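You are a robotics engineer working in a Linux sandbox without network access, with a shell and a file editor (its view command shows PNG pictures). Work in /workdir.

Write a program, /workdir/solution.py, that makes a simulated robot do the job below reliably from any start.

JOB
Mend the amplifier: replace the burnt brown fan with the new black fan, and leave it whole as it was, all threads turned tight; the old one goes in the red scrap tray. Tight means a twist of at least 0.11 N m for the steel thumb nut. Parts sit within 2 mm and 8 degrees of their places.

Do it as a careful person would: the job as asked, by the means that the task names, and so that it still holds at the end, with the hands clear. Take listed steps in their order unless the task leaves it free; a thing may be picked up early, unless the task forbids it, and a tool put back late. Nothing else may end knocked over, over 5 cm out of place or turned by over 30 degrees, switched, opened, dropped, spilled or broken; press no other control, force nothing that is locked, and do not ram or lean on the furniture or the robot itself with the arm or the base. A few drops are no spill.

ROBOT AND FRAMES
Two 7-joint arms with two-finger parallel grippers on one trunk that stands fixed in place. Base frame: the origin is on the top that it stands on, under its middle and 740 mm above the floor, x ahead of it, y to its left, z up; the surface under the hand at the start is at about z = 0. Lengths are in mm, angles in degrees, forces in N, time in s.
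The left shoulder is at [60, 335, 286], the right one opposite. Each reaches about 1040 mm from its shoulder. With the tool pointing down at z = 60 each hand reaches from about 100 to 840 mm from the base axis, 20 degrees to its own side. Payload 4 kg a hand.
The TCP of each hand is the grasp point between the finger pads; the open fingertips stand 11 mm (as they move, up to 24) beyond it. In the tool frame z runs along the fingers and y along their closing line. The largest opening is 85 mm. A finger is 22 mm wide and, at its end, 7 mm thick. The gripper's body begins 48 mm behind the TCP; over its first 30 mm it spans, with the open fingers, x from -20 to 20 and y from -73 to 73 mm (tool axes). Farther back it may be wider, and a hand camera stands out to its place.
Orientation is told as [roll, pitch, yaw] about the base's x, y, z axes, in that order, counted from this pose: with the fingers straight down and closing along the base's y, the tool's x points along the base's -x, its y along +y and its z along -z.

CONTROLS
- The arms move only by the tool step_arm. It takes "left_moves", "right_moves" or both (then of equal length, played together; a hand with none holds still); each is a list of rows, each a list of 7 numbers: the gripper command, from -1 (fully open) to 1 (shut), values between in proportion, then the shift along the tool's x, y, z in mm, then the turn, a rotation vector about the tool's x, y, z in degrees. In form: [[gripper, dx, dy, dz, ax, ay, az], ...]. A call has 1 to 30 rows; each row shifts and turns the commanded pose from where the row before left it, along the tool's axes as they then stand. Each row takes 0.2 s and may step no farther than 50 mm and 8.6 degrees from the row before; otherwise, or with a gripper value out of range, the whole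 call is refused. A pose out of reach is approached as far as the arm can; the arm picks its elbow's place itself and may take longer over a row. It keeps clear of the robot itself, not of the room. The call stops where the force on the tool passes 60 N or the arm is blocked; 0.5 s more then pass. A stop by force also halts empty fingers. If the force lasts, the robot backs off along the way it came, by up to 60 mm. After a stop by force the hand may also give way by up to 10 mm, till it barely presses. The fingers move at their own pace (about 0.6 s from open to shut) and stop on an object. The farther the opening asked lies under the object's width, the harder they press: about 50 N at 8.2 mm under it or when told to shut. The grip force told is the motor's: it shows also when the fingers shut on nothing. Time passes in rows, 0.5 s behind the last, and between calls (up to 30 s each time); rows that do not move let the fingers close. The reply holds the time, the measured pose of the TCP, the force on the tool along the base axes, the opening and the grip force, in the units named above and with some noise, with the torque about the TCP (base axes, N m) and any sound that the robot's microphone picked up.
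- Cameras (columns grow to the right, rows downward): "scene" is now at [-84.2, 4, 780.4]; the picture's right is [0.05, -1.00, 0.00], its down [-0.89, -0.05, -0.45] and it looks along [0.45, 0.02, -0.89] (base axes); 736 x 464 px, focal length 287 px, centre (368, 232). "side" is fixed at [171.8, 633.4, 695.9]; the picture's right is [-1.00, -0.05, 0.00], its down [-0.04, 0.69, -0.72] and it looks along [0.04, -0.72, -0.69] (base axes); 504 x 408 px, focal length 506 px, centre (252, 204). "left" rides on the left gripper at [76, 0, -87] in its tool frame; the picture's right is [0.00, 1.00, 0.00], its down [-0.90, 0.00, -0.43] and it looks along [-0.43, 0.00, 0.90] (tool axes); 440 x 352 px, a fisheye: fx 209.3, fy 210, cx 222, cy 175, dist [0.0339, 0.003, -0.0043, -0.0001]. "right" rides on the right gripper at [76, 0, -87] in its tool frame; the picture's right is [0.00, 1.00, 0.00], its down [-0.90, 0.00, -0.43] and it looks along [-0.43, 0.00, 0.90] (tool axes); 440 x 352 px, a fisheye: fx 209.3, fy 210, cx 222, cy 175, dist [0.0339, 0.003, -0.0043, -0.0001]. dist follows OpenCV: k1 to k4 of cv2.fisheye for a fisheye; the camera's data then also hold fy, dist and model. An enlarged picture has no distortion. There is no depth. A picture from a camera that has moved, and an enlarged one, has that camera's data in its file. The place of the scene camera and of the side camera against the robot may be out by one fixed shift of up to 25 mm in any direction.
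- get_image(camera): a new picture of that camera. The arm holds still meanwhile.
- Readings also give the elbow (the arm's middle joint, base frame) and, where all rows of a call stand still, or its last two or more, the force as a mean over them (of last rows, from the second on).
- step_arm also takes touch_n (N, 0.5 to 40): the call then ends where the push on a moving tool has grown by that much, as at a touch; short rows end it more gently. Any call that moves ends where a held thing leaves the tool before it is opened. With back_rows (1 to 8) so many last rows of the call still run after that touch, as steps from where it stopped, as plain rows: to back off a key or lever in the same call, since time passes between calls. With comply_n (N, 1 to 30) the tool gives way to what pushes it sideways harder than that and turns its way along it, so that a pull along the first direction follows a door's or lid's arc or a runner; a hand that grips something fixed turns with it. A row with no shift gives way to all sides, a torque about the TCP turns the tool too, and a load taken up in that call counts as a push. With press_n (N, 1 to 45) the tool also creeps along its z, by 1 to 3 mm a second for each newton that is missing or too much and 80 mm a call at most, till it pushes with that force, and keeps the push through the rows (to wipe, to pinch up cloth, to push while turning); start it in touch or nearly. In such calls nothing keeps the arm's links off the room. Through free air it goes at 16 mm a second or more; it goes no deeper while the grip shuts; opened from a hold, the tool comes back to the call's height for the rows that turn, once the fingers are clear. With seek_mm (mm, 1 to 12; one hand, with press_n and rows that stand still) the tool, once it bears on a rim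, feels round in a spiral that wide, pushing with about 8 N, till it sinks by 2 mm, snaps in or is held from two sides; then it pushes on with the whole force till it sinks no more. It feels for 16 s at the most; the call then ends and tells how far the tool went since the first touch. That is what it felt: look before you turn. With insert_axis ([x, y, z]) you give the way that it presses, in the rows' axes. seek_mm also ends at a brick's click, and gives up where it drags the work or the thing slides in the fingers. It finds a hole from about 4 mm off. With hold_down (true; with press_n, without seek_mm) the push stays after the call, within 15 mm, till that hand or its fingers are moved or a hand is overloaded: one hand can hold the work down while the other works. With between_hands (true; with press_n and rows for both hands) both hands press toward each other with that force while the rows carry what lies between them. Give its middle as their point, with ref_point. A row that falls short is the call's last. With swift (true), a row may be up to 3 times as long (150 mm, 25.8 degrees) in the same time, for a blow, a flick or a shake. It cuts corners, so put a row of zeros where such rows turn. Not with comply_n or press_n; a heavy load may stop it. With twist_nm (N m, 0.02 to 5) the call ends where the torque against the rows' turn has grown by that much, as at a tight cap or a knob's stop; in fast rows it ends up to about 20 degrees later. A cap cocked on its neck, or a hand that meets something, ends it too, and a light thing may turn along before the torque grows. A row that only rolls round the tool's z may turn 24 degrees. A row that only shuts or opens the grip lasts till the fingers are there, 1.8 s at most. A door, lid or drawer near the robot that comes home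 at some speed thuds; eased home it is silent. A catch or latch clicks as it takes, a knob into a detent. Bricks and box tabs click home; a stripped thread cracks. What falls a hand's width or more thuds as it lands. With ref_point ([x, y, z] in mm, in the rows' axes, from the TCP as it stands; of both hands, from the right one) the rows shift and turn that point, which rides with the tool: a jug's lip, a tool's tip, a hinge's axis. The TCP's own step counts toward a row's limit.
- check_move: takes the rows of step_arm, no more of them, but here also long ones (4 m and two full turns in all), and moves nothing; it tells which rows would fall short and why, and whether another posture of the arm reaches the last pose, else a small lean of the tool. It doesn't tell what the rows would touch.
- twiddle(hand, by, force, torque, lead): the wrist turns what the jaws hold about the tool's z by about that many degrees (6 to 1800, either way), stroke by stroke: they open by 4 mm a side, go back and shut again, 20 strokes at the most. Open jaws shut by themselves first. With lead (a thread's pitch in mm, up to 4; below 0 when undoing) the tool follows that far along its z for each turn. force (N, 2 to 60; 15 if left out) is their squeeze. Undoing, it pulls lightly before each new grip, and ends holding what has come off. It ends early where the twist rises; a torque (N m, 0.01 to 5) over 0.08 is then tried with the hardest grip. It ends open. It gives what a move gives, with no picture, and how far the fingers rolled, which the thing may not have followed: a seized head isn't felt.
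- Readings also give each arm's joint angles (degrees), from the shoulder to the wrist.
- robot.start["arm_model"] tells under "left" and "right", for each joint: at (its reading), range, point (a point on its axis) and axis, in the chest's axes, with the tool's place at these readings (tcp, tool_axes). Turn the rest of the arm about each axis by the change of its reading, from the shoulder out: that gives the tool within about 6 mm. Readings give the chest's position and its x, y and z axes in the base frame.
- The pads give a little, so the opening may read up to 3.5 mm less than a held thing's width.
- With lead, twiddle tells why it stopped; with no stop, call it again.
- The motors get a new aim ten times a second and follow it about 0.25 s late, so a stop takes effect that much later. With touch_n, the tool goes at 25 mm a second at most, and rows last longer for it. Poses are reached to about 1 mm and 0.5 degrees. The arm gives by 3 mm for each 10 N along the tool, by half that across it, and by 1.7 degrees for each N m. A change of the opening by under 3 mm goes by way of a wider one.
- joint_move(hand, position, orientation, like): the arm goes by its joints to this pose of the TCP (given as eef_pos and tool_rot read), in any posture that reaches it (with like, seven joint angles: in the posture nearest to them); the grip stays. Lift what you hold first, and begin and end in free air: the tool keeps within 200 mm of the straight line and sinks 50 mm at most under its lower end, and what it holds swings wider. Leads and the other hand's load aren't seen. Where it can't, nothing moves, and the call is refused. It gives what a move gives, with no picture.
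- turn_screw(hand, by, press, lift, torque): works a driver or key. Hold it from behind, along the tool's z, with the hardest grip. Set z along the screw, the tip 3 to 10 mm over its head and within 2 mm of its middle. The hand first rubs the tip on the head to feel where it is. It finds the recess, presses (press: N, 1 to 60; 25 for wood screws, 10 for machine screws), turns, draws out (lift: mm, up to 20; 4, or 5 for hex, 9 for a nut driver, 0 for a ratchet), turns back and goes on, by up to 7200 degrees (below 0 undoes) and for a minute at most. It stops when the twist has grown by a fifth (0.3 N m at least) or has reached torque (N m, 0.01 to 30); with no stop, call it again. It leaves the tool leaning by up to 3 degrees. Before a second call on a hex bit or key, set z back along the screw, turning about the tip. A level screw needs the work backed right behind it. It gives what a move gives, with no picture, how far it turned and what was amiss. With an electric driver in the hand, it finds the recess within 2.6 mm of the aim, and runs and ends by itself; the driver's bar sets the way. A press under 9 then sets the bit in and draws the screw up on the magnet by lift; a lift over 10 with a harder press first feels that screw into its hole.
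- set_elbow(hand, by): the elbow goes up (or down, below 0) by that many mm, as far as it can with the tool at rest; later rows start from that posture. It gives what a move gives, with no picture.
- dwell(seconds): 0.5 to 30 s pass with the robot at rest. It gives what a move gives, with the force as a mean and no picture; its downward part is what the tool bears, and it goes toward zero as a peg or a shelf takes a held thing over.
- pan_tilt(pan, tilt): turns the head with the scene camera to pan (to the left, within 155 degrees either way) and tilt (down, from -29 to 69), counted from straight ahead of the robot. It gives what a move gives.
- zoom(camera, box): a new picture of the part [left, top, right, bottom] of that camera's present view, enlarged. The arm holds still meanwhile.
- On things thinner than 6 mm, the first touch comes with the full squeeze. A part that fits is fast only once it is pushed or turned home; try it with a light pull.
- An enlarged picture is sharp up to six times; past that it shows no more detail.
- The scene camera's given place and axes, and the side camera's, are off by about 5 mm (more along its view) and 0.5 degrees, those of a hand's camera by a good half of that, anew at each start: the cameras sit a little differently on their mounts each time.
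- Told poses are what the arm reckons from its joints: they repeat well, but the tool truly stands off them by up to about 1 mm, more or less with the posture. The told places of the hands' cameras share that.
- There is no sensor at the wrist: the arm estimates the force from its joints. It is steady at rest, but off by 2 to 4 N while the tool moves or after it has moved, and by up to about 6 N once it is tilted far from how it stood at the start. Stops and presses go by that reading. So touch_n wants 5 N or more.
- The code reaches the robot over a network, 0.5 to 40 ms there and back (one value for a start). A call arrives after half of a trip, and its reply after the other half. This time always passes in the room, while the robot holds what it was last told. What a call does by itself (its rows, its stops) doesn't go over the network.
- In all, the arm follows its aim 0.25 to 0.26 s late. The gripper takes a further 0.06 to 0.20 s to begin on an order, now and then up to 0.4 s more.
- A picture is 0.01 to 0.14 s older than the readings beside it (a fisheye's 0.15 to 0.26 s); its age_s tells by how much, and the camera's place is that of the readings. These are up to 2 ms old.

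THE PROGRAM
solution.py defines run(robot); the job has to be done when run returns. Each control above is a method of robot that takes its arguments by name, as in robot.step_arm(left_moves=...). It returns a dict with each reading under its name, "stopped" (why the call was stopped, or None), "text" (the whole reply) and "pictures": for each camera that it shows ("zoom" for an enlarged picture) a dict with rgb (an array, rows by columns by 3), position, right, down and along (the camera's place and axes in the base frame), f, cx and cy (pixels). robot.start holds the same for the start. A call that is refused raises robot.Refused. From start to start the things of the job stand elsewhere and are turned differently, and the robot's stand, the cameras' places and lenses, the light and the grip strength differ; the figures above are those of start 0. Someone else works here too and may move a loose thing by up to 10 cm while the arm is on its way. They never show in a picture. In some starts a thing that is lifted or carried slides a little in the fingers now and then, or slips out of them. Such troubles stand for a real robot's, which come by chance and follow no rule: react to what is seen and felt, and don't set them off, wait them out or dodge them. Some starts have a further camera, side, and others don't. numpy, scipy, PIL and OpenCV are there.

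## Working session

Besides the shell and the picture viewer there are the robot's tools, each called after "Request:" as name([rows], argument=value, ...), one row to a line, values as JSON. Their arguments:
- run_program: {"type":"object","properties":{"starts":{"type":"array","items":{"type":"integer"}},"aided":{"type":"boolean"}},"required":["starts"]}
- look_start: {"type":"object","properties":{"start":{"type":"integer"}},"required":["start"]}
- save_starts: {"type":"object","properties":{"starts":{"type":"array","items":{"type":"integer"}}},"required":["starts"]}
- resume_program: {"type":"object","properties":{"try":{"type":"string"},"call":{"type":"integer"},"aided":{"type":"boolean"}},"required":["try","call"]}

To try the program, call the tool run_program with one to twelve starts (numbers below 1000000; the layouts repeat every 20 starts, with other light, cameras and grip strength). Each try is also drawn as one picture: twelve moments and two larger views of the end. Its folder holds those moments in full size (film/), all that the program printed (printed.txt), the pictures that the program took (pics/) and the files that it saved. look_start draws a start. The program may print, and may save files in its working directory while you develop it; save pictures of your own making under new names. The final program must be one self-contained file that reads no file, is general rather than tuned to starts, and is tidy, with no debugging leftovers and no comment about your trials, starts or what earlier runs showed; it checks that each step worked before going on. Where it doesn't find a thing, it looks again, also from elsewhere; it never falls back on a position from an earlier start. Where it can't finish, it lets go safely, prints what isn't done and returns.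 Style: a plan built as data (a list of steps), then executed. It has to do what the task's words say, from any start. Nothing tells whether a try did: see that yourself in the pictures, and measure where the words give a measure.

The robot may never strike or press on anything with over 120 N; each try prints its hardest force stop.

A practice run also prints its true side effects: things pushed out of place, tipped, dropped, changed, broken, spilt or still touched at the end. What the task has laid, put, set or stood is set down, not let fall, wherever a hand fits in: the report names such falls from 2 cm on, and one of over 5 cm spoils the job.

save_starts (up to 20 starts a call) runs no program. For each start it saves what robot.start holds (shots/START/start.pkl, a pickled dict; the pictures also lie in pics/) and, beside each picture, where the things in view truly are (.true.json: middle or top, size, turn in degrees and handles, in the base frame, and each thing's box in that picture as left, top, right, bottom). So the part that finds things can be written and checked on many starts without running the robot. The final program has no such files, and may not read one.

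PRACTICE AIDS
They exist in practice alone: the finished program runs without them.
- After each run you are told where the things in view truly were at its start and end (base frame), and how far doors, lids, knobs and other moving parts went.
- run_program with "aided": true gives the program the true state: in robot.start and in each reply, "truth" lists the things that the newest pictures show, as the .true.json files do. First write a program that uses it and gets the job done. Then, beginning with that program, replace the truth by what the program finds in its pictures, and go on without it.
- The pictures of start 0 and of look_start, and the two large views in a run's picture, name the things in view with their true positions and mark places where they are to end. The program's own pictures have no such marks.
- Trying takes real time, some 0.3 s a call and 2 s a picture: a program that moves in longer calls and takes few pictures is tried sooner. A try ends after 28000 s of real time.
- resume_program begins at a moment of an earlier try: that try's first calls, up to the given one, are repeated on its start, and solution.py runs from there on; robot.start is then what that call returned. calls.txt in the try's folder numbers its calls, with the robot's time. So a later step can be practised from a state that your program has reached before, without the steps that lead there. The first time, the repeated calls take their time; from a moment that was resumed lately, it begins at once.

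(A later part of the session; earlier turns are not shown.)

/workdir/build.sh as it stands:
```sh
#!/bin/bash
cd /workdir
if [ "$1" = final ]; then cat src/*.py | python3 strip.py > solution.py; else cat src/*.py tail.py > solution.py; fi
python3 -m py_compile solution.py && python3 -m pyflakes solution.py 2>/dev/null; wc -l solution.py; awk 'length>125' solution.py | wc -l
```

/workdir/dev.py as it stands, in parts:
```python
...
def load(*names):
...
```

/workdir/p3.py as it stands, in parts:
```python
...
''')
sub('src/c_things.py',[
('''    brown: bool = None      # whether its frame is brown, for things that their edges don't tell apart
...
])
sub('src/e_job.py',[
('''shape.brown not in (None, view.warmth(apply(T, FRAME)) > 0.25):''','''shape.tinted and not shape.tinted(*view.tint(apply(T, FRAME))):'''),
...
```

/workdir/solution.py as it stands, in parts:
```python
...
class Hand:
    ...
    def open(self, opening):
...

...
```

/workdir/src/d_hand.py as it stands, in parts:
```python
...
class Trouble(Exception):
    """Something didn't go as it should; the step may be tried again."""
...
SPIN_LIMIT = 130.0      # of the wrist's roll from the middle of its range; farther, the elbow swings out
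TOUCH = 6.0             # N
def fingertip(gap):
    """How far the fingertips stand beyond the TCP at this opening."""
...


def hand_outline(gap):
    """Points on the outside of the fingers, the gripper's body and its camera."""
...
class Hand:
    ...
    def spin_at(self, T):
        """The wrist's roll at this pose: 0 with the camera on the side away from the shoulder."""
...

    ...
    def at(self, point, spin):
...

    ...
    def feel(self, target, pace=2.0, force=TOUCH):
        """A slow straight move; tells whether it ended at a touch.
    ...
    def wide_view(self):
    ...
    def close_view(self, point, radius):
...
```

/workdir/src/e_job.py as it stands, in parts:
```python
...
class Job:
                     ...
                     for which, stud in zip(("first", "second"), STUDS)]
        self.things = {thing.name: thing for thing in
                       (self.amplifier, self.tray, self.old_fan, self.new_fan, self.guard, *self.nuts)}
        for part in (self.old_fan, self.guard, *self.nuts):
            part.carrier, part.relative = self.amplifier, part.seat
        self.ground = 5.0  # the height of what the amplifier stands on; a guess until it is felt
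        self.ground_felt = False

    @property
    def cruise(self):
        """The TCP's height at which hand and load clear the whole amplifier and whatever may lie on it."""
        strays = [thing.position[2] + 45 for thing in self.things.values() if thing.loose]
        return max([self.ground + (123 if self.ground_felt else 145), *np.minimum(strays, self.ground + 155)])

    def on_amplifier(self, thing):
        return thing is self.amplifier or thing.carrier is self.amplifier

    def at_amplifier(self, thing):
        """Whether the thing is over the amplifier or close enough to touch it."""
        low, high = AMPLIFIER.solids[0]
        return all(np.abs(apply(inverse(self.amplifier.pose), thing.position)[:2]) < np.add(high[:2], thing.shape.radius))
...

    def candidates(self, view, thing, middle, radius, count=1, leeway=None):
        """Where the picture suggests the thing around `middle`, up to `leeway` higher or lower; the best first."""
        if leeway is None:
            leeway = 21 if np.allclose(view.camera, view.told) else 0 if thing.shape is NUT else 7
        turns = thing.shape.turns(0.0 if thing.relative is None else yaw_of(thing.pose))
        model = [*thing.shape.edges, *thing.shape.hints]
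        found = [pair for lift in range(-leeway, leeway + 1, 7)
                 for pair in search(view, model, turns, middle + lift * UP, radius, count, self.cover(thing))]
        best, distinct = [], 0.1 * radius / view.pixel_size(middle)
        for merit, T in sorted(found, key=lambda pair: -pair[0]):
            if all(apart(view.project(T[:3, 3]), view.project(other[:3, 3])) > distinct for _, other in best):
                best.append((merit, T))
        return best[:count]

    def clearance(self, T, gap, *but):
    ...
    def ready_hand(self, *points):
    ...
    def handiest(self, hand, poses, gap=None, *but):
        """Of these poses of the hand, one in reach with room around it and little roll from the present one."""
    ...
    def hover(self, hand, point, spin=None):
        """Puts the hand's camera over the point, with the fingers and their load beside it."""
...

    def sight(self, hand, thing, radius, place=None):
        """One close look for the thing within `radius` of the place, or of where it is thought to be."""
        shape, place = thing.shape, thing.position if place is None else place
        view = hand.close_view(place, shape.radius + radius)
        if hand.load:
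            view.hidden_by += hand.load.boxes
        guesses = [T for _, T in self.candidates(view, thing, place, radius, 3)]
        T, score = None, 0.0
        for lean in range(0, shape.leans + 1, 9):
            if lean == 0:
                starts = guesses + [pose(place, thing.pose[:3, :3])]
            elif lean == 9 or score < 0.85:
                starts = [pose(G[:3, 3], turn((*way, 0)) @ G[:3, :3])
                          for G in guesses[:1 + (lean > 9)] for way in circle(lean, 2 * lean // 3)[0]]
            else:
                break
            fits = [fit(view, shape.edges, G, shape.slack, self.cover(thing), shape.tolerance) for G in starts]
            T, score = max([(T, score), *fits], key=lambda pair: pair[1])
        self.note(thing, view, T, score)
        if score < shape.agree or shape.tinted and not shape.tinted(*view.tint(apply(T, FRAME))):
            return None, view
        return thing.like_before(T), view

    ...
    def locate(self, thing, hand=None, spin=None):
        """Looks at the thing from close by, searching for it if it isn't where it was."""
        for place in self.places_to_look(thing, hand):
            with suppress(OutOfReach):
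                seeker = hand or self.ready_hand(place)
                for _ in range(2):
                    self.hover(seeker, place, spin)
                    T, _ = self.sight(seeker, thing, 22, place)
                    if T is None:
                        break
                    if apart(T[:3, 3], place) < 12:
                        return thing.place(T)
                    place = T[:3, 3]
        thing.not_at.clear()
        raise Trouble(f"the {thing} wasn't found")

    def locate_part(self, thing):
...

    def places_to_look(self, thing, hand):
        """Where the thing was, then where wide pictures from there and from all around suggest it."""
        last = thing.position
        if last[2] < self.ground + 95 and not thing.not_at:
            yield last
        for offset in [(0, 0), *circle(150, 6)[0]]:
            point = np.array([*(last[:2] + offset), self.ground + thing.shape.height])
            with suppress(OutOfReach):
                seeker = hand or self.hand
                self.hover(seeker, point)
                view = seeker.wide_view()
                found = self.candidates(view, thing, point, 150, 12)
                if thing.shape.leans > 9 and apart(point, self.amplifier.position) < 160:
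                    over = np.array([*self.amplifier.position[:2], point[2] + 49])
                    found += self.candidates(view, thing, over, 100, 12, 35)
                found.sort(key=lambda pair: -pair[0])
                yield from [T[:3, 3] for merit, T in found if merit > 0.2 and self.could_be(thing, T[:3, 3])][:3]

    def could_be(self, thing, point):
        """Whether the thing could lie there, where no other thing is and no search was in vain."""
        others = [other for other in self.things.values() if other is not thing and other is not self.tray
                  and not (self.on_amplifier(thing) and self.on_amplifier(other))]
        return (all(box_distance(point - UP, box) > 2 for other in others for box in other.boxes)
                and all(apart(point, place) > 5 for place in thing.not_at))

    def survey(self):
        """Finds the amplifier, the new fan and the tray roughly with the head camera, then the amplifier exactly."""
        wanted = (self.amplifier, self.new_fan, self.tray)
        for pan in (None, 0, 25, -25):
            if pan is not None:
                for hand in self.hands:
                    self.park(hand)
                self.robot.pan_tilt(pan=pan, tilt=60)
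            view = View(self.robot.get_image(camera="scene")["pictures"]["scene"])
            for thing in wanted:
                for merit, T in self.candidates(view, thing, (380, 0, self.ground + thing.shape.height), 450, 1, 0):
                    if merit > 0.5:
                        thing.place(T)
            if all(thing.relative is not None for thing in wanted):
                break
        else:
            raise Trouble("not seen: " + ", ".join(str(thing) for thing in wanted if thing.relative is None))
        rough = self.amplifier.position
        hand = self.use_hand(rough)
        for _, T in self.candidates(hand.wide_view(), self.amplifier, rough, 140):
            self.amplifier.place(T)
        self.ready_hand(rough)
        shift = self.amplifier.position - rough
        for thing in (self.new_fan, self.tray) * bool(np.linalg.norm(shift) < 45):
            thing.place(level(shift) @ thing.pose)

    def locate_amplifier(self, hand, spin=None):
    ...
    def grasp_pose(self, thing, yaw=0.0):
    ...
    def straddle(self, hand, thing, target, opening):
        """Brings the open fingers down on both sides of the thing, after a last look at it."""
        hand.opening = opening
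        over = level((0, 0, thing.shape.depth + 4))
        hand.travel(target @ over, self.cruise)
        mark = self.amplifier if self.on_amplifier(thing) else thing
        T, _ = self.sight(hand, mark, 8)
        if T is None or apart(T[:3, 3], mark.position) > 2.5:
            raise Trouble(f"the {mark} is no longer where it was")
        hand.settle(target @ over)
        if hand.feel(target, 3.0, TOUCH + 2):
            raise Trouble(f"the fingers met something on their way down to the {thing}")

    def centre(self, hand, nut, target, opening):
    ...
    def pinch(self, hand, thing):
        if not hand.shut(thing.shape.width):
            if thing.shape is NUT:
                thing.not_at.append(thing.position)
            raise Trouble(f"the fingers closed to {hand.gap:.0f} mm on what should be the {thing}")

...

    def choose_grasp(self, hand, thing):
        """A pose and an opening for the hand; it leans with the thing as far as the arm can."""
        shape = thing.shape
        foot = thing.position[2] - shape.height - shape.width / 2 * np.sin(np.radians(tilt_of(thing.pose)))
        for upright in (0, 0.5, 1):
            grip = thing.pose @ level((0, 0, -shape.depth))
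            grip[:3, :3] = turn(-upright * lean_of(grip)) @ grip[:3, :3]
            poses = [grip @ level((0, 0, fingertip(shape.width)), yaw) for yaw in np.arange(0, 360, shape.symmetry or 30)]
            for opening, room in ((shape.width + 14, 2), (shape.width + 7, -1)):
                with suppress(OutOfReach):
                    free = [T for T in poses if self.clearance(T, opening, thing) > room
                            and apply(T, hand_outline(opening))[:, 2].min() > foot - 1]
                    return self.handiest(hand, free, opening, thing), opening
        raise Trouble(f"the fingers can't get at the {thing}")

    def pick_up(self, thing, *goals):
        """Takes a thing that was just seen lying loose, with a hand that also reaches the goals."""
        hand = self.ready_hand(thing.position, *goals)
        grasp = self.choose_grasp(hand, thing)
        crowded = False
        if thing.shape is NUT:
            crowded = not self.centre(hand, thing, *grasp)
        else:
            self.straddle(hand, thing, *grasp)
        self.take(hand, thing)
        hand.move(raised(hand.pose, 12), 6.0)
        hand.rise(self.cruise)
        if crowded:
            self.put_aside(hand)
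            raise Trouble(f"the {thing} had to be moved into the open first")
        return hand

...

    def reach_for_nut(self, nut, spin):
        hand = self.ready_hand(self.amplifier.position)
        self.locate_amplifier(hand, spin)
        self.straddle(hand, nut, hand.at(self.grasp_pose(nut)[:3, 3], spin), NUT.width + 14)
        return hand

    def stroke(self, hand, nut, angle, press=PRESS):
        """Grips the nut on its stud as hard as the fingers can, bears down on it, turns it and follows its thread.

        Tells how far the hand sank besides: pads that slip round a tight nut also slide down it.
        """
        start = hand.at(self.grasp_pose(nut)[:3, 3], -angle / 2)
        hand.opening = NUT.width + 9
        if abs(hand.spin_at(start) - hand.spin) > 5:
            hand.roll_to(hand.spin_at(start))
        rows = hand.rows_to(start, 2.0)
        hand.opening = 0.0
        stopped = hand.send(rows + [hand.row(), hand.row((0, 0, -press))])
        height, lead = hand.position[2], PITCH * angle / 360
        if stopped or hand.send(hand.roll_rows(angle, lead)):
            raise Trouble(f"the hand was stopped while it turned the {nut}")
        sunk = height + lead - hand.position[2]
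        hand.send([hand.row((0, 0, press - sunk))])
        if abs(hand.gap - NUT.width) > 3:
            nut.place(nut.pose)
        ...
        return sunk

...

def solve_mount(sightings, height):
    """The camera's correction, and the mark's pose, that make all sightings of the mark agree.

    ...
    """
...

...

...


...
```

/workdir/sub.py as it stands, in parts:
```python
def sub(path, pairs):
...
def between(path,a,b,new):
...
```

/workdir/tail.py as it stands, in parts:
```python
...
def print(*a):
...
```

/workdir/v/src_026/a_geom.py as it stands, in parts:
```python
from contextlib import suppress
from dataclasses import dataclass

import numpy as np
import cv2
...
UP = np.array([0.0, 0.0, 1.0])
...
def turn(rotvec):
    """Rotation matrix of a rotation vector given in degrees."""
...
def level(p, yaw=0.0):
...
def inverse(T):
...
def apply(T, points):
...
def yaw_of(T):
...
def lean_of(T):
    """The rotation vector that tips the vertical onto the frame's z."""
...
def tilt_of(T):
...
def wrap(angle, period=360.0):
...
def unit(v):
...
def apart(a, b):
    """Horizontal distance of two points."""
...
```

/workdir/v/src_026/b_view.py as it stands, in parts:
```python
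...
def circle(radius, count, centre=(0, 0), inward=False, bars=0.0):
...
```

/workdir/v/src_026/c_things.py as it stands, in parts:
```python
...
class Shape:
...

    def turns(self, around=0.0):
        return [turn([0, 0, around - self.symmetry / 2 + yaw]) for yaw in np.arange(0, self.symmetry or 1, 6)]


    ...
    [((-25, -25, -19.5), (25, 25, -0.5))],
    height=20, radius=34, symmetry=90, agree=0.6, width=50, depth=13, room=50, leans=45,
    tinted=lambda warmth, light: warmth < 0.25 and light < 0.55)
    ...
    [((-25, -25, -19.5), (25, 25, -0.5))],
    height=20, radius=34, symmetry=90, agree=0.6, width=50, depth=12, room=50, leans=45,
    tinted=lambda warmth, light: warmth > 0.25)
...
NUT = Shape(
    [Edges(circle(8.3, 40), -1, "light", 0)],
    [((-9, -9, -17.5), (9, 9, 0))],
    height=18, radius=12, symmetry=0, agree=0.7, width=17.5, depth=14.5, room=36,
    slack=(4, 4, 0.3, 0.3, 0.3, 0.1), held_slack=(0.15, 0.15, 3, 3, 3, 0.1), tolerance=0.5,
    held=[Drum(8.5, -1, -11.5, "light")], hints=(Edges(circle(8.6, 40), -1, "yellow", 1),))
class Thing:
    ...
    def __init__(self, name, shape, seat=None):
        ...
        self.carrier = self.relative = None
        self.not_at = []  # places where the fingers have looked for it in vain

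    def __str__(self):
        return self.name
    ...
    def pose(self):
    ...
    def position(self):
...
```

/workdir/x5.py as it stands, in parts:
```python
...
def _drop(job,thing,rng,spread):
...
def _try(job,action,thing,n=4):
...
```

View /workdir/pics/s72.png

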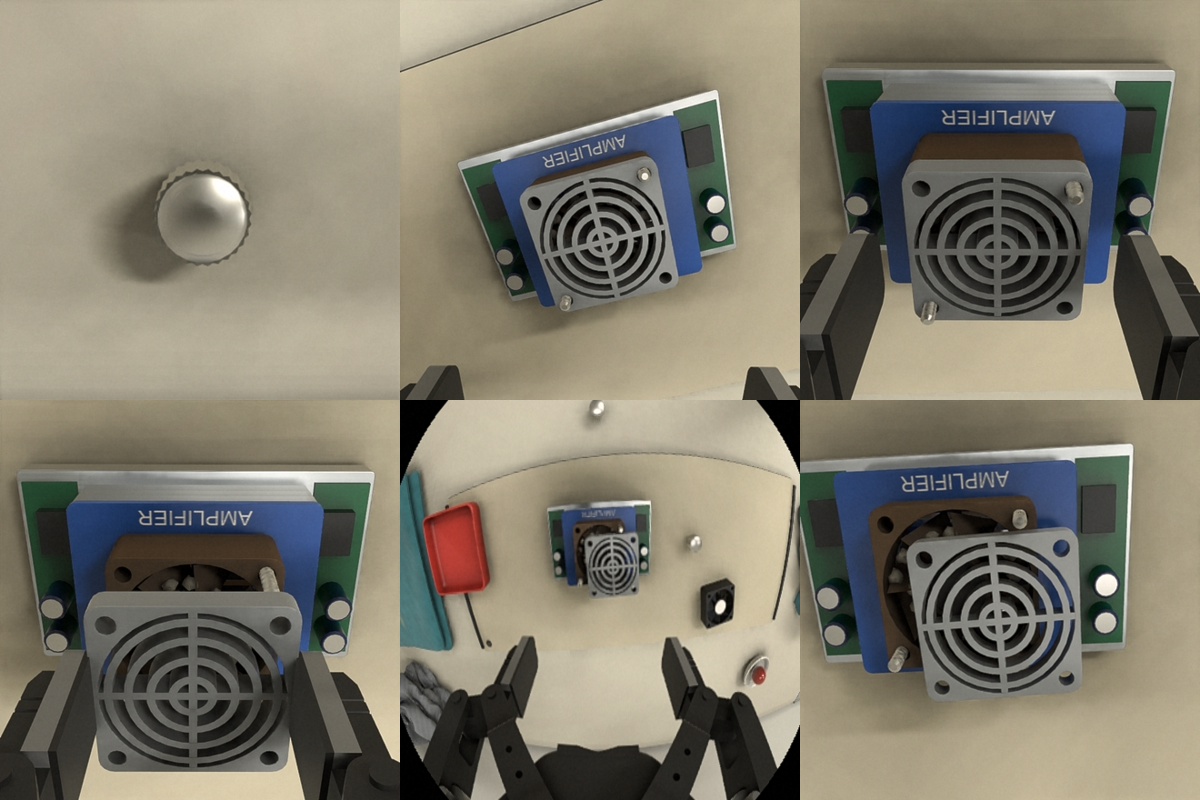

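```bash
cd /workdir; cat > /tmp/p.py <<'E'
from sub import sub, between
sub('src/a_geom.py', [('''from dataclasses import dataclass
''', '''from dataclasses import dataclass
from itertools import product
''')])
sub('src/c_things.py', [('width=50, depth=13,', 'width=50, depth=17,'), ('width=50, depth=12,', 'width=50, depth=17,'),
 ('width=17.5, depth=14.5,', 'width=17.5, depth=16.5,'),
 ('''        self.not_at = []  # places where the fingers have looked for it in vain
''', '''        self.not_at = []  # places where the fingers have looked for it in vain
        self.not_by = []  # grasps at which they met something else
''')])
between('src/e_job.py', '    def choose_grasp', '    def pick_up', '''    def choose_grasp(self, hand, thing):
        """A pose and an opening for the hand: by the thing's middle and leaning with it, as far as room and reach allow."""
        shape = thing.shape
        foot = thing.position[2] - shape.height - shape.width / 2 * np.sin(np.radians(tilt_of(thing.pose)))
        shifts = (0,) if shape is NUT else (0, 6, 12)
        for upright, room, shift, spare in product((0, 0.5, 1), (2, -1), shifts, (14, 7)):
            grip, opening = thing.pose @ level((0, 0, -shape.depth)), shape.width + spare
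            grip[:3, :3] = turn(-upright * lean_of(grip)) @ grip[:3, :3]
            poses = [grip @ level((0, 0, fingertip(shape.width)), yaw) @ level((along, 0, 0))
                     for yaw in np.arange(0, 360, shape.symmetry or 30) for along in {shift, -shift}]
            free = [T for T in poses if not any(same_grasp(T, other) for other in thing.not_by)
                    and self.clearance(T, opening, thing) > room and self.clearance(T, shape.width, thing) > room - 3
                    and apply(T, hand_outline(opening))[:, 2].min() > foot - 1]
            with suppress(OutOfReach):
                return self.handiest(hand, free, opening, thing), opening
        thing.not_by.clear()
        raise Trouble(f"the fingers can't get at the {thing}")

''')
sub('src/e_job.py', [('''        if hand.feel(target, 3.0, TOUCH + 2):
            raise''', '''        if hand.feel(target, 3.0, TOUCH + 2):
            thing.not_by.append(target)
            raise'''),
('''        thing.not_at.clear()

    def choose''', '''        thing.not_at, thing.not_by = [], []

    def choose'''),
('''def solve_mount(''', '''def same_grasp(T, other):
    """Whether two poses of a hand put its fingers in the same places."""
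    change = inverse(T) @ other
    return np.linalg.norm(change[:3, 3]) < 3 and abs(wrap(yaw_of(change), 180)) < 10


def solve_mount('''),
('''    def reach_for_nut(self, nut, spin):
        hand = self.ready_hand(self.amplifier.position)
        self.locate_amplifier(hand, spin)
        self.straddle(hand, nut, hand.at(self.grasp_pose(nut)[:3, 3], spin), NUT.width + 14)
''', '''    def stud_grasp(self, hand, nut, spin):
        """The hand's pose at a nut on its stud, with the fingertips clear of the guard."""
        lift = max(0.0, nut.seat[2, 3] + 2 - nut.relative[2, 3])
        return hand.at(self.grasp_pose(nut)[:3, 3] + lift * UP, spin)

    def reach_for_nut(self, nut, spin):
        hand = self.ready_hand(self.amplifier.position)
        self.locate_amplifier(hand, spin)
        self.straddle(hand, nut, self.stud_grasp(hand, nut, spin), NUT.width + 14)
'''),
('''        start = hand.at(self.grasp_pose(nut)[:3, 3], -angle / 2)
''', '''        start = self.stud_grasp(hand, nut, -angle / 2)
''')])
E
PYTHONPATH=. python3 /tmp/p.py; ./build.sh; cat x5.py
```

```text
1516 solution.py
9
def _truth(job,thing):
    r=job.robot.get_image(camera='scene')
    c=[t for t in r['truth'] if t['name']==_NAMES[thing.name][0]]
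    a=[t for t in r['truth'] if t['name']=='amplifier heat sink']
    return ' '.join('%s yaw %s tilt %s;'%(np.subtract(t['centre'],[*job.amplifier.position[:2],0]).round(),t['yaw'],t['tilt']) for t in c)
def _drop(job,thing,rng,spread):
    hand=job.hand; a=job.amplifier.position
    off=rng.uniform(-spread,spread,2); pace=rng.choice([1,1,12,30]); w=rng.uniform(0,6.28); d=np.array([np.cos(w),np.sin(w),0])
    p0=np.array([*(a[:2]+off),job.cruise])
    hand.travel(hand.at(p0-d*pace*2.5,rng.uniform(-100,100)),job.cruise)
    rows=hand.rows_to(level(d*pace*5)@hand.pose,pace)
    hand.opening=thing.shape.width+12; hand.load=None
    for r in rows[1:]: r[0]=hand.row()[0]
    hand.send(rows); thing.place(thing.pose); hand.send([hand.row()]*6)
    job.back_off(); hand.travel(hand.at(hand.position+(0,-120,0),0),job.cruise)
    print('DROP',thing,'pace',pace,'at',off.round(),'->',_truth(job,thing))
def _try(job,action,thing,n=4):
    for k in range(n):
        t=attempt(job,action,thing)
        if t is None: return True
        print('Trying',action.__name__,thing,':',t); attempt(job,Job.back_off)
    print('FAILED',action.__name__,thing,_truth(job,thing)); return False
def _exp(robot):
    rng=np.random.default_rng(int(abs(sum(robot.start['right_eef_pos'])*10))+_SEED)
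    job=Job(robot); job.survey()
    for nut in job.nuts:
        if not _try(job,Job.take_off,nut): return
    for thing,n in ((job.guard,4),(job.old_fan,3)):
        for k in range(n):
            if not _try(job,Job.lift_off,thing): return
            _drop(job,thing,rng,(20,45,65,65)[k])
            if not _try(job,Job.fit_on,thing): return
            print('RECOVERED',thing)
        if not _try(job,Job.take_off,thing): return
_run=_exp
_SEED=0
```

```bash
cd /workdir; sed -i 's/self.clearance(T, shape.width, thing) > room - 3/self.clearance(T, shape.width, thing) > -1/' src/e_job.py; python3 - <<'E'
s=open('x5.py').read()
i=s.index('    for thing,n in'); j=s.index('_run=_exp')
s=s[:i]+'''    thing=job.guard
    for k in range(10):
        if not _try(job,Job.lift_off,thing): return
        _drop(job,thing,rng,(12,25,12,35,18)[k%5])
        if not _try(job,Job.fit_on,thing,6): return
        print('RECOVERED',thing)
    for action,thing in ((Job.take_off,job.guard),(Job.scrap,job.old_fan),(Job.fit_on,job.new_fan),(Job.fit_on,job.guard),(Job.screw_on,job.nuts[0])):
        if not _try(job,action,thing): return
    print('The amp: experiment done')
'''+s[j:].replace('_SEED=0','_SEED=1')
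open('x6.py','w').write(s)
E
cat src/*.py tail.py x6.py > solution.py; python3 -m pyflakes solution.py
```

```text
python3.13: No module named pyflakes
```

Request:
run_program(starts=[72,69,66,25], aided=true)

```text
start 72: the program ran to its end; ended at 515 s after 357 calls; force stops 0; side effects: none; picture: runs/030_start72/film.png
truly, at the start (base frame, mm): new black fan middle [401.0, 193.0, 17.0], turned 103.0 degrees; grey fan guard middle [329.0, 20.0, 69.0], turned -90.0 degrees; steel thumb nut middle [309.0, 40.0, 82.0], turned -90.0 degrees; steel thumb nut middle [349.0, 0.0, 82.0], turned -90.0 degrees; burnt brown fan middle [329.0, 20.0, 55.0], turned -90.0 degrees; red scrap tray top [319.0, -195.0, 14.0], turned -90.0 degrees; red scrap tray middle [319.0, -194.0, 21.0], turned -90.0 degrees; amplifier heat sink middle [329.0, 20.0, 43.0], turned -90.0 degrees; beige work board middle [351.0, 72.0, 6.0], turned -87.0 degrees; red trackball ball middle [541.0, 349.0, 24.0], turned 24.0 degrees; small white dish middle [541.0, 349.0, 10.0], turned 24.0 degrees; folded teal t-shirt middle [330.0, -453.0, 29.0], turned -179.0 degrees; grey t-shirt middle [614.0, -449.0, 54.0], its own corners (two of the hem, then the upper outer ends) [[697.0, -487.0, 2.0], [672.0, -470.0, 2.0], [703.0, -400.0, 26.0], [692.0, -407.0, 1.0]], the middle of its top edge [584.0, -439.0, 88.0], 10% lying open; folded teal t-shirt middle [334.0, -459.0, 9.0], turned 179.0 degrees
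truly, at the end (base frame, mm): new black fan middle [401.0, 194.0, 17.0], turned 103.0 degrees; grey fan guard middle [323.0, 11.0, 69.0], turned -31.0 degrees; steel thumb nut middle [294.0, -94.0, 16.0], turned 86.0 degrees; steel thumb nut middle [328.0, 142.0, 16.0], turned 84.0 degrees; burnt brown fan middle [328.0, 19.0, 55.0], turned -91.0 degrees; red scrap tray top [319.0, -194.0, 14.0], turned -90.0 degrees; amplifier heat sink middle [328.0, 20.0, 43.0], turned -90.0 degrees; beige work board middle [351.0, 73.0, 6.0], turned -87.0 degrees; red scrap tray middle [319.0, -193.0, 21.0], turned -90.0 degrees; teal t-shirt middle [329.0, 518.0, 44.0], its own corners (two of the hem, then the upper outer ends) [[235.0, 510.0, 3.0], [339.0, 536.0, 2.0], [248.0, 392.0, 12.0], [260.0, 577.0, 1.0]], the middle of its top edge [438.0, 486.0, 4.0], 12% lying open; red trackball ball middle [541.0, 349.0, 24.0], turned 24.0 degrees; small white dish middle [541.0, 349.0, 10.0], turned 24.0 degrees
Trying fit_on guard : the fingers closed to 53 mm on what should be the guard
Trying fit_on guard : the fingers closed to 53 mm on what should be the guard
Trying fit_on guard : the fingers closed to 53 mm on what should be the guard
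Trying fit_on guard : the fingers closed to 53 mm on what should be the guard
Trying fit_on guard : the fingers closed to 53 mm on what should be the guard
Trying fit_on guard : the fingers closed to 53 mm on what should be the guard

start 69: the program ran to its end; ended at 778 s after 554 calls; force stops 0; side effects: none; picture: runs/030_start69/film.png
truly, at the start (base frame, mm): new black fan middle [222.0, 6.0, 16.0], turned -169.0 degrees; grey fan guard middle [329.0, -80.0, 69.0], turned -90.0 degrees; steel thumb nut middle [309.0, -60.0, 82.0], turned -90.0 degrees; steel thumb nut middle [349.0, -100.0, 82.0], turned -90.0 degrees; burnt brown fan middle [329.0, -80.0, 55.0], turned -90.0 degrees; red scrap tray top [319.0, -295.0, 15.0], turned -90.0 degrees; red trackball ball middle [532.0, 277.0, 24.0], turned -14.0 degrees; small white dish middle [532.0, 277.0, 10.0], turned -14.0 degrees; beige work board middle [336.0, -18.0, 6.0], turned -90.0 degrees; amplifier heat sink middle [329.0, -80.0, 43.0], turned -90.0 degrees; grey t-shirt middle [614.0, -549.0, 54.0], its own corners (two of the hem, then the upper outer ends) [[697.0, -587.0, 2.0], [672.0, -570.0, 2.0], [703.0, -500.0, 26.0], [692.0, -507.0, 1.0]], the middle of its top edge [584.0, -539.0, 88.0], 10% lying open; folded teal t-shirt middle [330.0, -553.0, 29.0], turned -179.0 degrees; red scrap tray middle [319.0, -295.0, 22.0], turned -90.0 degrees; folded teal t-shirt middle [334.0, -559.0, 9.0], turned 179.0 degrees
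truly, at the end (base frame, mm): new black fan middle [222.0, 6.0, 16.0], turned -170.0 degrees; grey fan guard middle [369.0, -36.0, 31.0], turned 111.0 degrees; steel thumb nut middle [293.0, -197.0, 16.0], turned 80.0 degrees; steel thumb nut middle [329.0, 38.0, 16.0], turned 86.0 degrees; burnt brown fan middle [328.0, -81.0, 55.0], turned -89.0 degrees; red scrap tray top [320.0, -295.0, 15.0], turned -90.0 degrees; amplifier heat sink middle [328.0, -82.0, 43.0], turned -89.0 degrees; red scrap tray middle [320.0, -295.0, 22.0], turned -90.0 degrees; beige work board middle [337.0, -17.0, 6.0], turned -90.0 degrees; teal t-shirt middle [329.0, 418.0, 44.0], its own corners (two of the hem, then the upper outer ends) [[235.0, 410.0, 3.0], [339.0, 436.0, 2.0], [248.0, 292.0, 12.0], [260.0, 477.0, 1.0]], the middle of its top edge [438.0, 386.0, 4.0], 12% lying open; red trackball ball middle [532.0, 277.0, 24.0], turned -14.0 degrees; small white dish middle [532.0, 277.0, 10.0], turned -14.0 degrees; folded teal t-shirt middle [334.0, -559.0, 9.0], turned 179.0 degrees; folded teal t-shirt middle [330.0, -553.0, 29.0], turned -179.0 degrees
Trying fit_on guard : the guard had shifted in the fingers
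Trying fit_on guard : the guard wasn't found
Trying fit_on guard : the guard wasn't found
Trying fit_on guard : the guard wasn't found
Trying fit_on guard : the guard wasn't found
Trying fit_on guard : the guard wasn't found
Trying fit_on guard : the guard wasn't found

start 66: the program ran to its end; ended at 646 s after 397 calls; force stops 0; side effects: none; picture: runs/030_start66/film.png
truly, at the start (base frame, mm): new black fan middle [446.0, 98.0, 16.0], turned 41.0 degrees; grey fan guard middle [329.0, 120.0, 69.0], turned -90.0 degrees; steel thumb nut middle [309.0, 140.0, 82.0], turned -90.0 degrees; steel thumb nut middle [349.0, 100.0, 82.0], turned -90.0 degrees; burnt brown fan middle [329.0, 120.0, 55.0], turned -90.0 degrees; red scrap tray top [319.0, -94.0, 14.0], turned -90.0 degrees; red scrap tray middle [319.0, -94.0, 21.0], turned -90.0 degrees; amplifier heat sink middle [329.0, 120.0, 43.0], turned -90.0 degrees; red trackball ball middle [599.0, 478.0, 24.0], turned 8.0 degrees; folded teal t-shirt middle [330.0, -353.0, 29.0], turned -179.0 degrees; teal t-shirt middle [329.0, 618.0, 44.0], its own corners (two of the hem, then the upper outer ends) [[235.0, 610.0, 3.0], [339.0, 636.0, 2.0], [248.0, 492.0, 12.0], [260.0, 677.0, 1.0]], the middle of its top edge [438.0, 586.0, 4.0], 12% lying open; beige work board middle [332.0, 161.0, 6.0], turned -93.0 degrees; folded teal t-shirt middle [334.0, -359.0, 9.0], turned 179.0 degrees; small white dish middle [599.0, 478.0, 10.0], turned 8.0 degrees
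truly, at the end (base frame, mm): new black fan middle [447.0, 99.0, 16.0], turned 41.0 degrees; grey fan guard middle [313.0, 55.0, 26.0], turned -105.0 degrees; steel thumb nut middle [269.0, 225.0, 16.0], turned 85.0 degrees; steel thumb nut middle [259.0, 24.0, 16.0], turned 88.0 degrees; burnt brown fan middle [330.0, 120.0, 55.0], turned -89.0 degrees; red scrap tray top [319.0, -94.0, 14.0], turned -90.0 degrees; amplifier heat sink middle [330.0, 120.0, 43.0], turned -89.0 degrees; beige work board middle [333.0, 162.0, 6.0], turned -93.0 degrees; red scrap tray middle [319.0, -93.0, 21.0], turned -90.0 degrees; teal t-shirt middle [329.0, 618.0, 44.0], its own corners (two of the hem, then the upper outer ends) [[235.0, 610.0, 3.0], [339.0, 636.0, 2.0], [248.0, 492.0, 12.0], [260.0, 677.0, 1.0]], the middle of its top edge [438.0, 586.0, 4.0], 12% lying open; red trackball ball middle [599.0, 478.0, 24.0], turned 8.0 degrees; small white dish middle [599.0, 478.0, 10.0], turned 8.0 degrees
Trying fit_on guard : the guard wasn't found
Trying fit_on guard : the guard wasn't found
Trying fit_on guard : the guard wasn't found
Trying fit_on guard : the guard wasn't found
Trying fit_on guard : the guard wasn't found
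Trying fit_on guard : the guard wasn't found

start 25: the program crashed; ended at 426 s after 280 calls; force stops 0; side effects: none; picture: runs/030_start25/film.png
truly, at the start (base frame, mm): new black fan middle [345.0, 211.0, 17.0], turned -134.0 degrees; grey fan guard middle [329.0, 70.0, 69.0], turned -90.0 degrees; steel thumb nut middle [309.0, 90.0, 82.0], turned -90.0 degrees; steel thumb nut middle [349.0, 50.0, 82.0], turned -90.0 degrees; burnt brown fan middle [329.0, 70.0, 55.0], turned -90.0 degrees; red scrap tray top [319.0, -145.0, 14.0], turned -90.0 degrees; red scrap tray middle [319.0, -144.0, 21.0], turned -90.0 degrees; amplifier heat sink middle [329.0, 70.0, 43.0], turned -90.0 degrees; beige work board middle [343.0, 98.0, 6.0], turned -88.0 degrees; folded teal t-shirt middle [330.0, -403.0, 29.0], turned -179.0 degrees; grey t-shirt middle [614.0, -398.0, 54.0], its own corners (two of the hem, then the upper outer ends) [[697.0, -437.0, 2.0], [673.0, -419.0, 2.0], [703.0, -350.0, 26.0], [692.0, -357.0, 1.0]], the middle of its top edge [584.0, -388.0, 88.0], 10% lying open; folded teal t-shirt middle [334.0, -409.0, 9.0], turned 179.0 degrees; red trackball ball middle [546.0, 428.0, 24.0], turned -30.0 degrees; small white dish middle [546.0, 428.0, 10.0], turned -30.0 degrees
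truly, at the end (base frame, mm): new black fan middle [345.0, 212.0, 17.0], turned -134.0 degrees; grey fan guard middle [324.0, 60.0, 69.0], turned 113.0 degrees; steel thumb nut middle [270.0, 175.0, 16.0], turned 90.0 degrees; steel thumb nut middle [286.0, -43.0, 16.0], turned 86.0 degrees; burnt brown fan middle [330.0, 70.0, 55.0], turned -89.0 degrees; red scrap tray top [319.0, -144.0, 14.0], turned -90.0 degrees; amplifier heat sink middle [329.0, 70.0, 43.0], turned -89.0 degrees; beige work board middle [343.0, 99.0, 6.0], turned -88.0 degrees; red scrap tray middle [319.0, -144.0, 21.0], turned -90.0 degrees; teal t-shirt middle [328.0, 568.0, 44.0], its own corners (two of the hem, then the upper outer ends) [[235.0, 560.0, 3.0], [339.0, 586.0, 2.0], [248.0, 442.0, 12.0], [260.0, 627.0, 1.0]], the middle of its top edge [438.0, 536.0, 4.0], 12% lying open; red trackball ball middle [546.0, 428.0, 24.0], turned -30.0 degrees; small white dish middle [546.0, 428.0, 10.0], turned -30.0 degrees
Traceback (most recent call last):
  File "solution.py", line 1514, in run
    try: _run(P)
         ~~~~^^^
  File "solution.py", line 1547, in _exp
    _drop(job,thing,rng,(12,25,12,35,18)[k%5])
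    ~~~~~^^^^^^^^^^^^^^^^^^^^^^^^^^^^^^^^^^^^^
  File "solution.py", line 1526, in _drop
    hand.travel(hand.at(p0-d*pace*2.5,rng.uniform(-100,100)),job.cruise)
    ~~~~~~~~~~~^^^^^^^^^^^^^^^^^^^^^^^^^^^^^^^^^^^^^^^^^^^^^^^^^^^^^^^^^
  File "solution.py", line 642, in travel
    self.roll_to(self.spin_at(across))
    ~~~~~~~~~~~~^^^^^^^^^^^^^^^^^^^^^^
  File "solution.py", line 628, in roll_to
    self.send([self.row()] + self.roll_rows(spin - self.spin))
    ~~~~~~~~~^^^^^^^^^^^^^^^^^^^^^^^^^^^^^^^^^^^^^^^^^^^^^^^^^
  File "solution.py", line 581, in send
    self.check_load()
    ~~~~~~~~~~~~~~~^^
  File "solution.py", line 590, in check_load
    raise Trouble(f"the {thing} slipped out of the fingers")
<run_path>.Trouble: the guard slipped out of the fingers
```

```bash
cd /workdir; for s in 72 69 66 25; do echo "-- $s"; grep -h "DROP\|RECOV\|FAILED" runs/030_start$s/trace.txt | cut -c1-150; done; python3 - <<'E'
from PIL import Image
import pickle, numpy as np
ims=[]
for s,pick in ((72,None),(69,1),(66,1)):
    L = pickle.load(open(f'runs/030_start{s}/log.pkl','rb'))
    tr=open(f'runs/030_start{s}/trace.txt').read()
    import re
    last=int(re.findall(r'#(\d+) ', tr[:tr.rindex('DROP')])[-1])
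    c=[l for l in L if l['call']>last and l['held'] is None]
    w=[l for l in c if l['name']=='wide'][0]
    g=[l for l in c if l['name']=='guard']
    g=sorted(g,key=lambda l:np.linalg.norm(np.array(l['truth']['centre'])[:2]-(l['T'] if l['T'] is not None else l['expected'])[:2,3]) if l['truth'] else 999)[0]
    print(s,g['score'],g['truth'] and (g['truth']['centre'],g['truth']['tilt']))
    a=np.asarray(w['pic']['rgb']).astype('uint8')[20:260,100:340]
    ims.append(np.vstack([np.array(Image.fromarray(a).resize((400,400),Image.LANCZOS)),np.array(Image.fromarray(np.asarray(g['pic']['rgb']).astype('uint8')).resize((400,400)))]))
Image.fromarray(np.hstack(ims)).save('pics/x6.png')
E
```

```text
-- 72
DROP guard pace 1 at [-4. -7.] -> [-14. -18.  69.] yaw 167.0 tilt 0;
RECOVERED guard
DROP guard pace 12 at [-24. -12.] -> [-95.  -4.   9.] yaw -82.0 tilt 169;
RECOVERED guard
DROP guard pace 1 at [-10.  -9.] -> [-4. -7. 69.] yaw -29.0 tilt 180;
FAILED fit_on guard [-5. -9. 69.] yaw -31.0 tilt 180;
-- 69
DROP guard pace 30 at [9. 1.] -> [-13. -14.  69.] yaw -106.0 tilt 0;
RECOVERED guard
DROP guard pace 1 at [ 4. 19.] -> [19. 23. 69.] yaw 51.0 tilt 0;
RECOVERED guard
DROP guard pace 1 at [-4. -5.] -> [-3. -5. 69.] yaw 49.0 tilt 0;
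RECOVERED guard
DROP guard pace 1 at [  8. -13.] -> [  6. -10.  78.] yaw 166.0 tilt 21;
RECOVERED guard
DROP guard pace 30 at [10.  8.] -> [41. 46. 31.] yaw 111.0 tilt 66;
FAILED fit_on guard [41. 46. 31.] yaw 111.0 tilt 66;
-- 66
DROP guard pace 12 at [ 8. -9.] -> [87. 28. 20.] yaw -170.0 tilt 157;
RECOVERED guard
DROP guard pace 30 at [13. -9.] -> [-17. -65.  26.] yaw -105.0 tilt 140;
FAILED fit_on guard [-17. -65.  26.] yaw -105.0 tilt 140;
-- 25
DROP guard pace 1 at [ 5. -9.] -> [  2. -10.  78.] yaw -153.0 tilt 21;
RECOVERED guard
DROP guard pace 30 at [ 0. 10.] -> [-79. -24.  11.] yaw 92.0 tilt 180;
RECOVERED guard
72 0.9966216216216216 ([324.0, 12.0, 69.0], 180)
69 0.35135135135135137 ([369.0, -36.0, 31.0], 66)
66 0.28378378378378377 ([313.0, 55.0, 26.0], 140)
```

View /workdir/pics/x6.png

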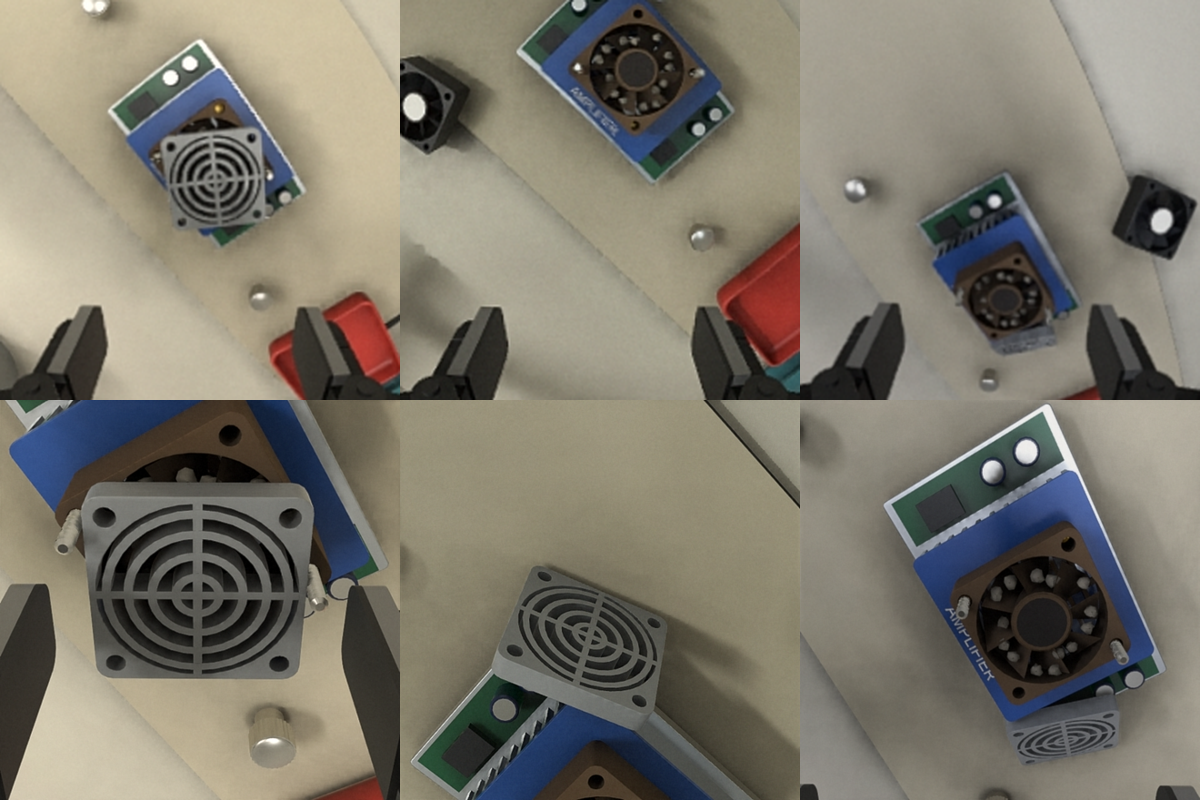

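```bash
cd /workdir; cat > /tmp/p.py <<'E'
from sub import sub, between
sub('src/c_things.py', [('''    def turns(self, around=0.0):
        return [turn([0, 0, around - self.symmetry / 2 + yaw]) for yaw in np.arange(0, self.symmetry or 1, 6)]
''', '''    def turns(self, R):
        """The orientations to try for a thing that leans like R."""
        return [R @ turn([0, 0, yaw - self.symmetry / 2]) for yaw in np.arange(0, self.symmetry or 1, 6)]
''')])
sub('src/e_job.py', [
('''    def candidates(self, view, thing, middle, radius, count=1, leeway=None):
        """Where the picture suggests the thing around `middle`, up to `leeway` higher or lower; the best first."""
''', '''    def candidates(self, view, thing, guess, radius, count=1, leeway=None):
        """Where the picture suggests the thing around a guess, up to `leeway` higher or lower; the best first."""
'''),
('''        turns = thing.shape.turns(0.0 if thing.relative is None else yaw_of(thing.pose))
''', '''        middle, turns = guess[:3, 3], thing.shape.turns(guess[:3, :3])
'''),
('''        """One close look for the thing within `radius` of the place, or of where it is thought to be."""
        shape, place = thing.shape, thing.position if place is None else place
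        view = hand.close_view(place, shape.radius + radius)
''', '''        """One close look for the thing within `radius` of a guess, or of where it is thought to be."""
        shape, guess = thing.shape, thing.pose if guess is None else guess
        view = hand.close_view(guess[:3, 3], shape.radius + radius)
'''),
('def sight(self, hand, thing, radius, place=None):', 'def sight(self, hand, thing, radius, guess=None):'),
('self.candidates(view, thing, place, radius, 3)]', 'self.candidates(view, thing, guess, radius, 3)]'),
('starts = guesses + [pose(place, thing.pose[:3, :3])]', 'starts = guesses + [guess]'),
('''    def sight(self''', '''    def face(self, hand, T, spin):
        """Hovers where the camera has a good view of a top face at T, even one that leans steeply."""
        if tilt_of(T) < 25:
            return self.hover(hand, T[:3, 3], spin)
        point = apply(T, 70 * UP)
        inward = level(point, np.degrees(np.arctan2(-T[1, 2], -T[0, 2])))
        return self.hover(hand, point, np.clip(hand.spin_at(inward), -SPIN_LIMIT, SPIN_LIMIT))

    def sight(self'''),
('''        for place in self.places_to_look(thing, hand):
            with suppress(OutOfReach):
                seeker = hand or self.ready_hand(place)
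                for _ in range(2):
                    self.hover(seeker, place, spin)
                    T, _ = self.sight(seeker, thing, 22, place)
                    if T is None:
                        break
                    if apart(T[:3, 3], place) < 12:
                        return thing.place(T)
                    place = T[:3, 3]
''', '''        for guess, radius in self.places_to_look(thing, hand):
            with suppress(OutOfReach):
                seeker = hand or self.ready_hand(guess[:3, 3])
                for _ in range(2):
                    self.face(seeker, guess, spin)
                    T, _ = self.sight(seeker, thing, radius, guess)
                    if T is None:
                        break
                    if apart(T[:3, 3], guess[:3, 3]) < 12:
                        return thing.place(T)
                    guess = T
'''),
('self.candidates(view, thing, (380, 0, self.ground + thing.shape.height), 450, 1, 0)', 'self.candidates(view, thing, level((380, 0, self.ground + thing.shape.height)), 450, 1, 0)'),
('self.candidates(hand.wide_view(), self.amplifier, rough, 140)', 'self.candidates(hand.wide_view(), self.amplifier, self.amplifier.pose, 140)'),
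])
between('src/e_job.py', '    def places_to_look', '    def could_be', '''    def places_to_look(self, thing, hand):
        """Guesses, each with a radius: where the thing was, what wide pictures suggest, against the amplifier."""
        last, yaw, middle = thing.position, yaw_of(thing.pose), self.amplifier.position[:2]
        if last[2] < self.ground + 95 and not thing.not_at:
            yield thing.pose, 22
        for offset in [(0, 0), *circle(150, 6)[0]]:
            point = np.array([*(last[:2] + offset), self.ground + thing.shape.height])
            with suppress(OutOfReach):
                seeker = hand or self.hand
                self.hover(seeker, point)
                view = seeker.wide_view()
                found = self.candidates(view, thing, level(point, yaw), 150, 12)
                if thing.shape.flat and apart(point, middle) < 160:
                    found += self.candidates(view, thing, level([*middle, point[2] + 49], yaw), 100, 12, 35)
                found.sort(key=lambda pair: -pair[0])
                yield from [(T, 22) for merit, T in found if merit > 0.2 and self.could_be(thing, T[:3, 3])][:3]
        for (x, y), lean in product(circle(1.0, 8)[0], (40, 65)) if thing.shape.flat else ():
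            yield pose([*(middle + (60 * x, 60 * y)), self.ground + 28], turn((-lean * y, lean * x, 0))), 32

''')
between('src/e_job.py', '    def choose_grasp', '    def pick_up', '''    def choose_grasp(self, hand, thing):
        """A pose and an opening for the hand: by the thing's middle and leaning with it, as far as room and reach allow."""
        shape, tilt = thing.shape, tilt_of(thing.pose)
        foot = thing.position[2] - shape.height - shape.width / 2 * np.sin(np.radians(tilt))

        def fits(T, opening, room):
            eye = apply(inverse(thing.pose) @ T, hand.lens_place[:3, 3] + 20 * UP)
            closing = min(self.clearance(T, gap, thing) for gap in np.arange(shape.width, opening, 4))
            return (self.clearance(T, opening, thing) > room and closing > -1 and unit(eye)[2] > 0.55
                    and apply(T, hand_outline(opening))[:, 2].min() > foot - 1
                    and not any(same_grasp(T, other) for other in thing.not_by))

        for share, room, shift, spare in product((1, 0.5, 0), (2, -1), (0, 6, 12) if shape.flat else (0,), (14, 7)):
            grip, opening = thing.pose @ level((0, 0, -shape.depth)), shape.width + spare
            grip[:3, :3] = turn(unit(lean_of(grip)) * (share * min(tilt, 35) - tilt)) @ grip[:3, :3]
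            poses = [grip @ level((0, 0, fingertip(shape.width)), yaw) @ level((along, 0, 0))
                     for yaw in np.arange(0, 360, shape.symmetry or 30) for along in {shift, -shift}]
            with suppress(OutOfReach):
                return self.handiest(hand, [T for T in poses if fits(T, opening, room)], opening, thing), opening
        thing.not_by.clear()
        raise Trouble(f"the fingers can't get at the {thing}")

''')
sub('src/c_things.py', [('''    def turns(self''', '''    @property
    def flat(self):
        return self.width > 2 * self.height

    def turns(self''')])
sub('src/e_job.py', [('''            if thing.shape is NUT:
                thing.not_at.append(thing.position)
            raise Trouble(f"the fingers closed''', '''            thing.not_by.append(hand.pose)
            if thing.shape is NUT:
                thing.not_at.append(thing.position)
            raise Trouble(f"the fingers closed''')])
E
PYTHONPATH=. python3 /tmp/p.py; ./build.sh; grep -n "candidates(\|\.turns(" src/*.py t*.py dev.py | cut -c1-170; for s in 72 69 66; do grep -B3 -A2 "DROP" runs/030_start$s/trace.txt | tail -6 | cut -c1-130; done
```

```text
1535 solution.py
9
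src/e_job.py:55:    def candidates(self, view, thing, guess, radius, count=1, leeway=None):
src/e_job.py:59:        middle, turns = guess[:3, 3], thing.shape.turns(guess[:3, :3])
src/e_job.py:174:        guesses = [T for _, T in self.candidates(view, thing, guess, radius, 3)]
src/e_job.py:231:                found = self.candidates(view, thing, level(point, yaw), 150, 12)
src/e_job.py:233:                    found += self.candidates(view, thing, level([*middle, point[2] + 49], yaw), 100, 12, 35)
src/e_job.py:256:                for merit, T in self.candidates(view, thing, level((380, 0, self.ground + thing.shape.height)), 450, 1, 0):
src/e_job.py:265:        for _, T in self.candidates(hand.wide_view(), self.amplifier, self.amplifier.pose, 140):
t10.py:11:      for m,G in search(v,AMPLIFIER.edges,AMPLIFIER.turns(yaw_of(e['expected'])),e['expected'][:3,3]+lift*UP,22,1,own):
t4.py:10:        c=job.candidates(v,th,(380,0,th.shape.height+5),450,2,0); t=[x for x in tr if x['name']==n and 'centre' in x]
t4.py:17:        v=View(l['pic'],l['mount'],l['hidden']); c=job.candidates(v,job.amplifier,l['expected'][:3,3],22,2)
  #258 389s amplifier score 1.00 at [327.61  19.88  44.85] yaw 0.2 tilt 0.5 ERR [-0.41 -0.13 -0.15] yaw -0.8 (true tilt 0)
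  #264 396s amplifier score 1.00 at [328.32  20.12  45.07] yaw 0.3 tilt 0.2 ERR [0.32 0.13 0.07] yaw -0.7 (true tilt 0)
  #270 404s set_elbow: right hand out of reach, approached as far as the arm can: row 1
DROP guard pace 1 at [-10.  -9.] -> [-4. -7. 69.] yaw -29.0 tilt 180;
  #279 414s guard score 0.97 at [323.97  12.22  72.86] yaw 60.4 tilt 0.2 ERR [-0.05 -0.78 -0.14] yaw -0.6 (true tilt 180)
  #283 417s guard score 1.00 at [324.16  12.73  72.88] yaw 60.4 tilt 0.2 ERR [ 0.15 -0.28 -0.12] yaw -0.6 (true tilt 180)
  #394 536s amplifier score 1.00 at [328.39 -81.19  43.95] yaw 0.9 tilt 0.4 ERR [ 0.4   0.8  -1.05] yaw -0.1 (true tilt 0)
  #398 541s amplifier score 1.00 at [328.23 -81.66  44.73] yaw 1.0 tilt 0.6 ERR [ 0.23  0.32 -0.27] yaw -0.0 (true tilt 0)
  #405 552s set_elbow: right hand out of reach, approached as far as the arm can: row 1
DROP guard pace 30 at [10.  8.] -> [41. 46. 31.] yaw 111.0 tilt 66;
  #418 570s guard score 0.35 at [376.22 -32.61  44.32] yaw -158.0 tilt 30.3 ERR [9.17 3.9  9.87] yaw 1.0 (true tilt 66)
  #425 584s check_move: right hand would fall short: row 5, 6 (row 5: joint 4 at its end (1 is at the shoulder); short by 19.0 mm 
  #207 349s amplifier score 1.00 at [330.1  119.35  44.74] yaw 0.3 tilt 0.1 ERR [ 0.1  -0.65 -0.26] yaw -0.7 (true tilt 0)
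  #211 354s amplifier score 1.00 at [330.01 119.36  44.8 ] yaw 0.2 tilt 0.9 ERR [ 0.02 -0.61 -0.2 ] yaw -0.8 (true tilt 0)
  #218 366s set_elbow: right hand out of reach, approached as far as the arm can: row 1
DROP guard pace 30 at [13. -9.] -> [-17. -65.  26.] yaw -105.0 tilt 140;
  #228 378s guard score 0.29 at [341.47 129.72  99.38] yaw 90.1 tilt 8.2 ERR [28.45 75.29 69.42] yaw 15.1 (true tilt 140)
  #243 400s guard score 0.15 at [432.45 102.06  57.03] yaw 168.5 tilt 16.1 ERR [118.35  47.22  27.19] yaw 3.5 (true tilt 140)
```

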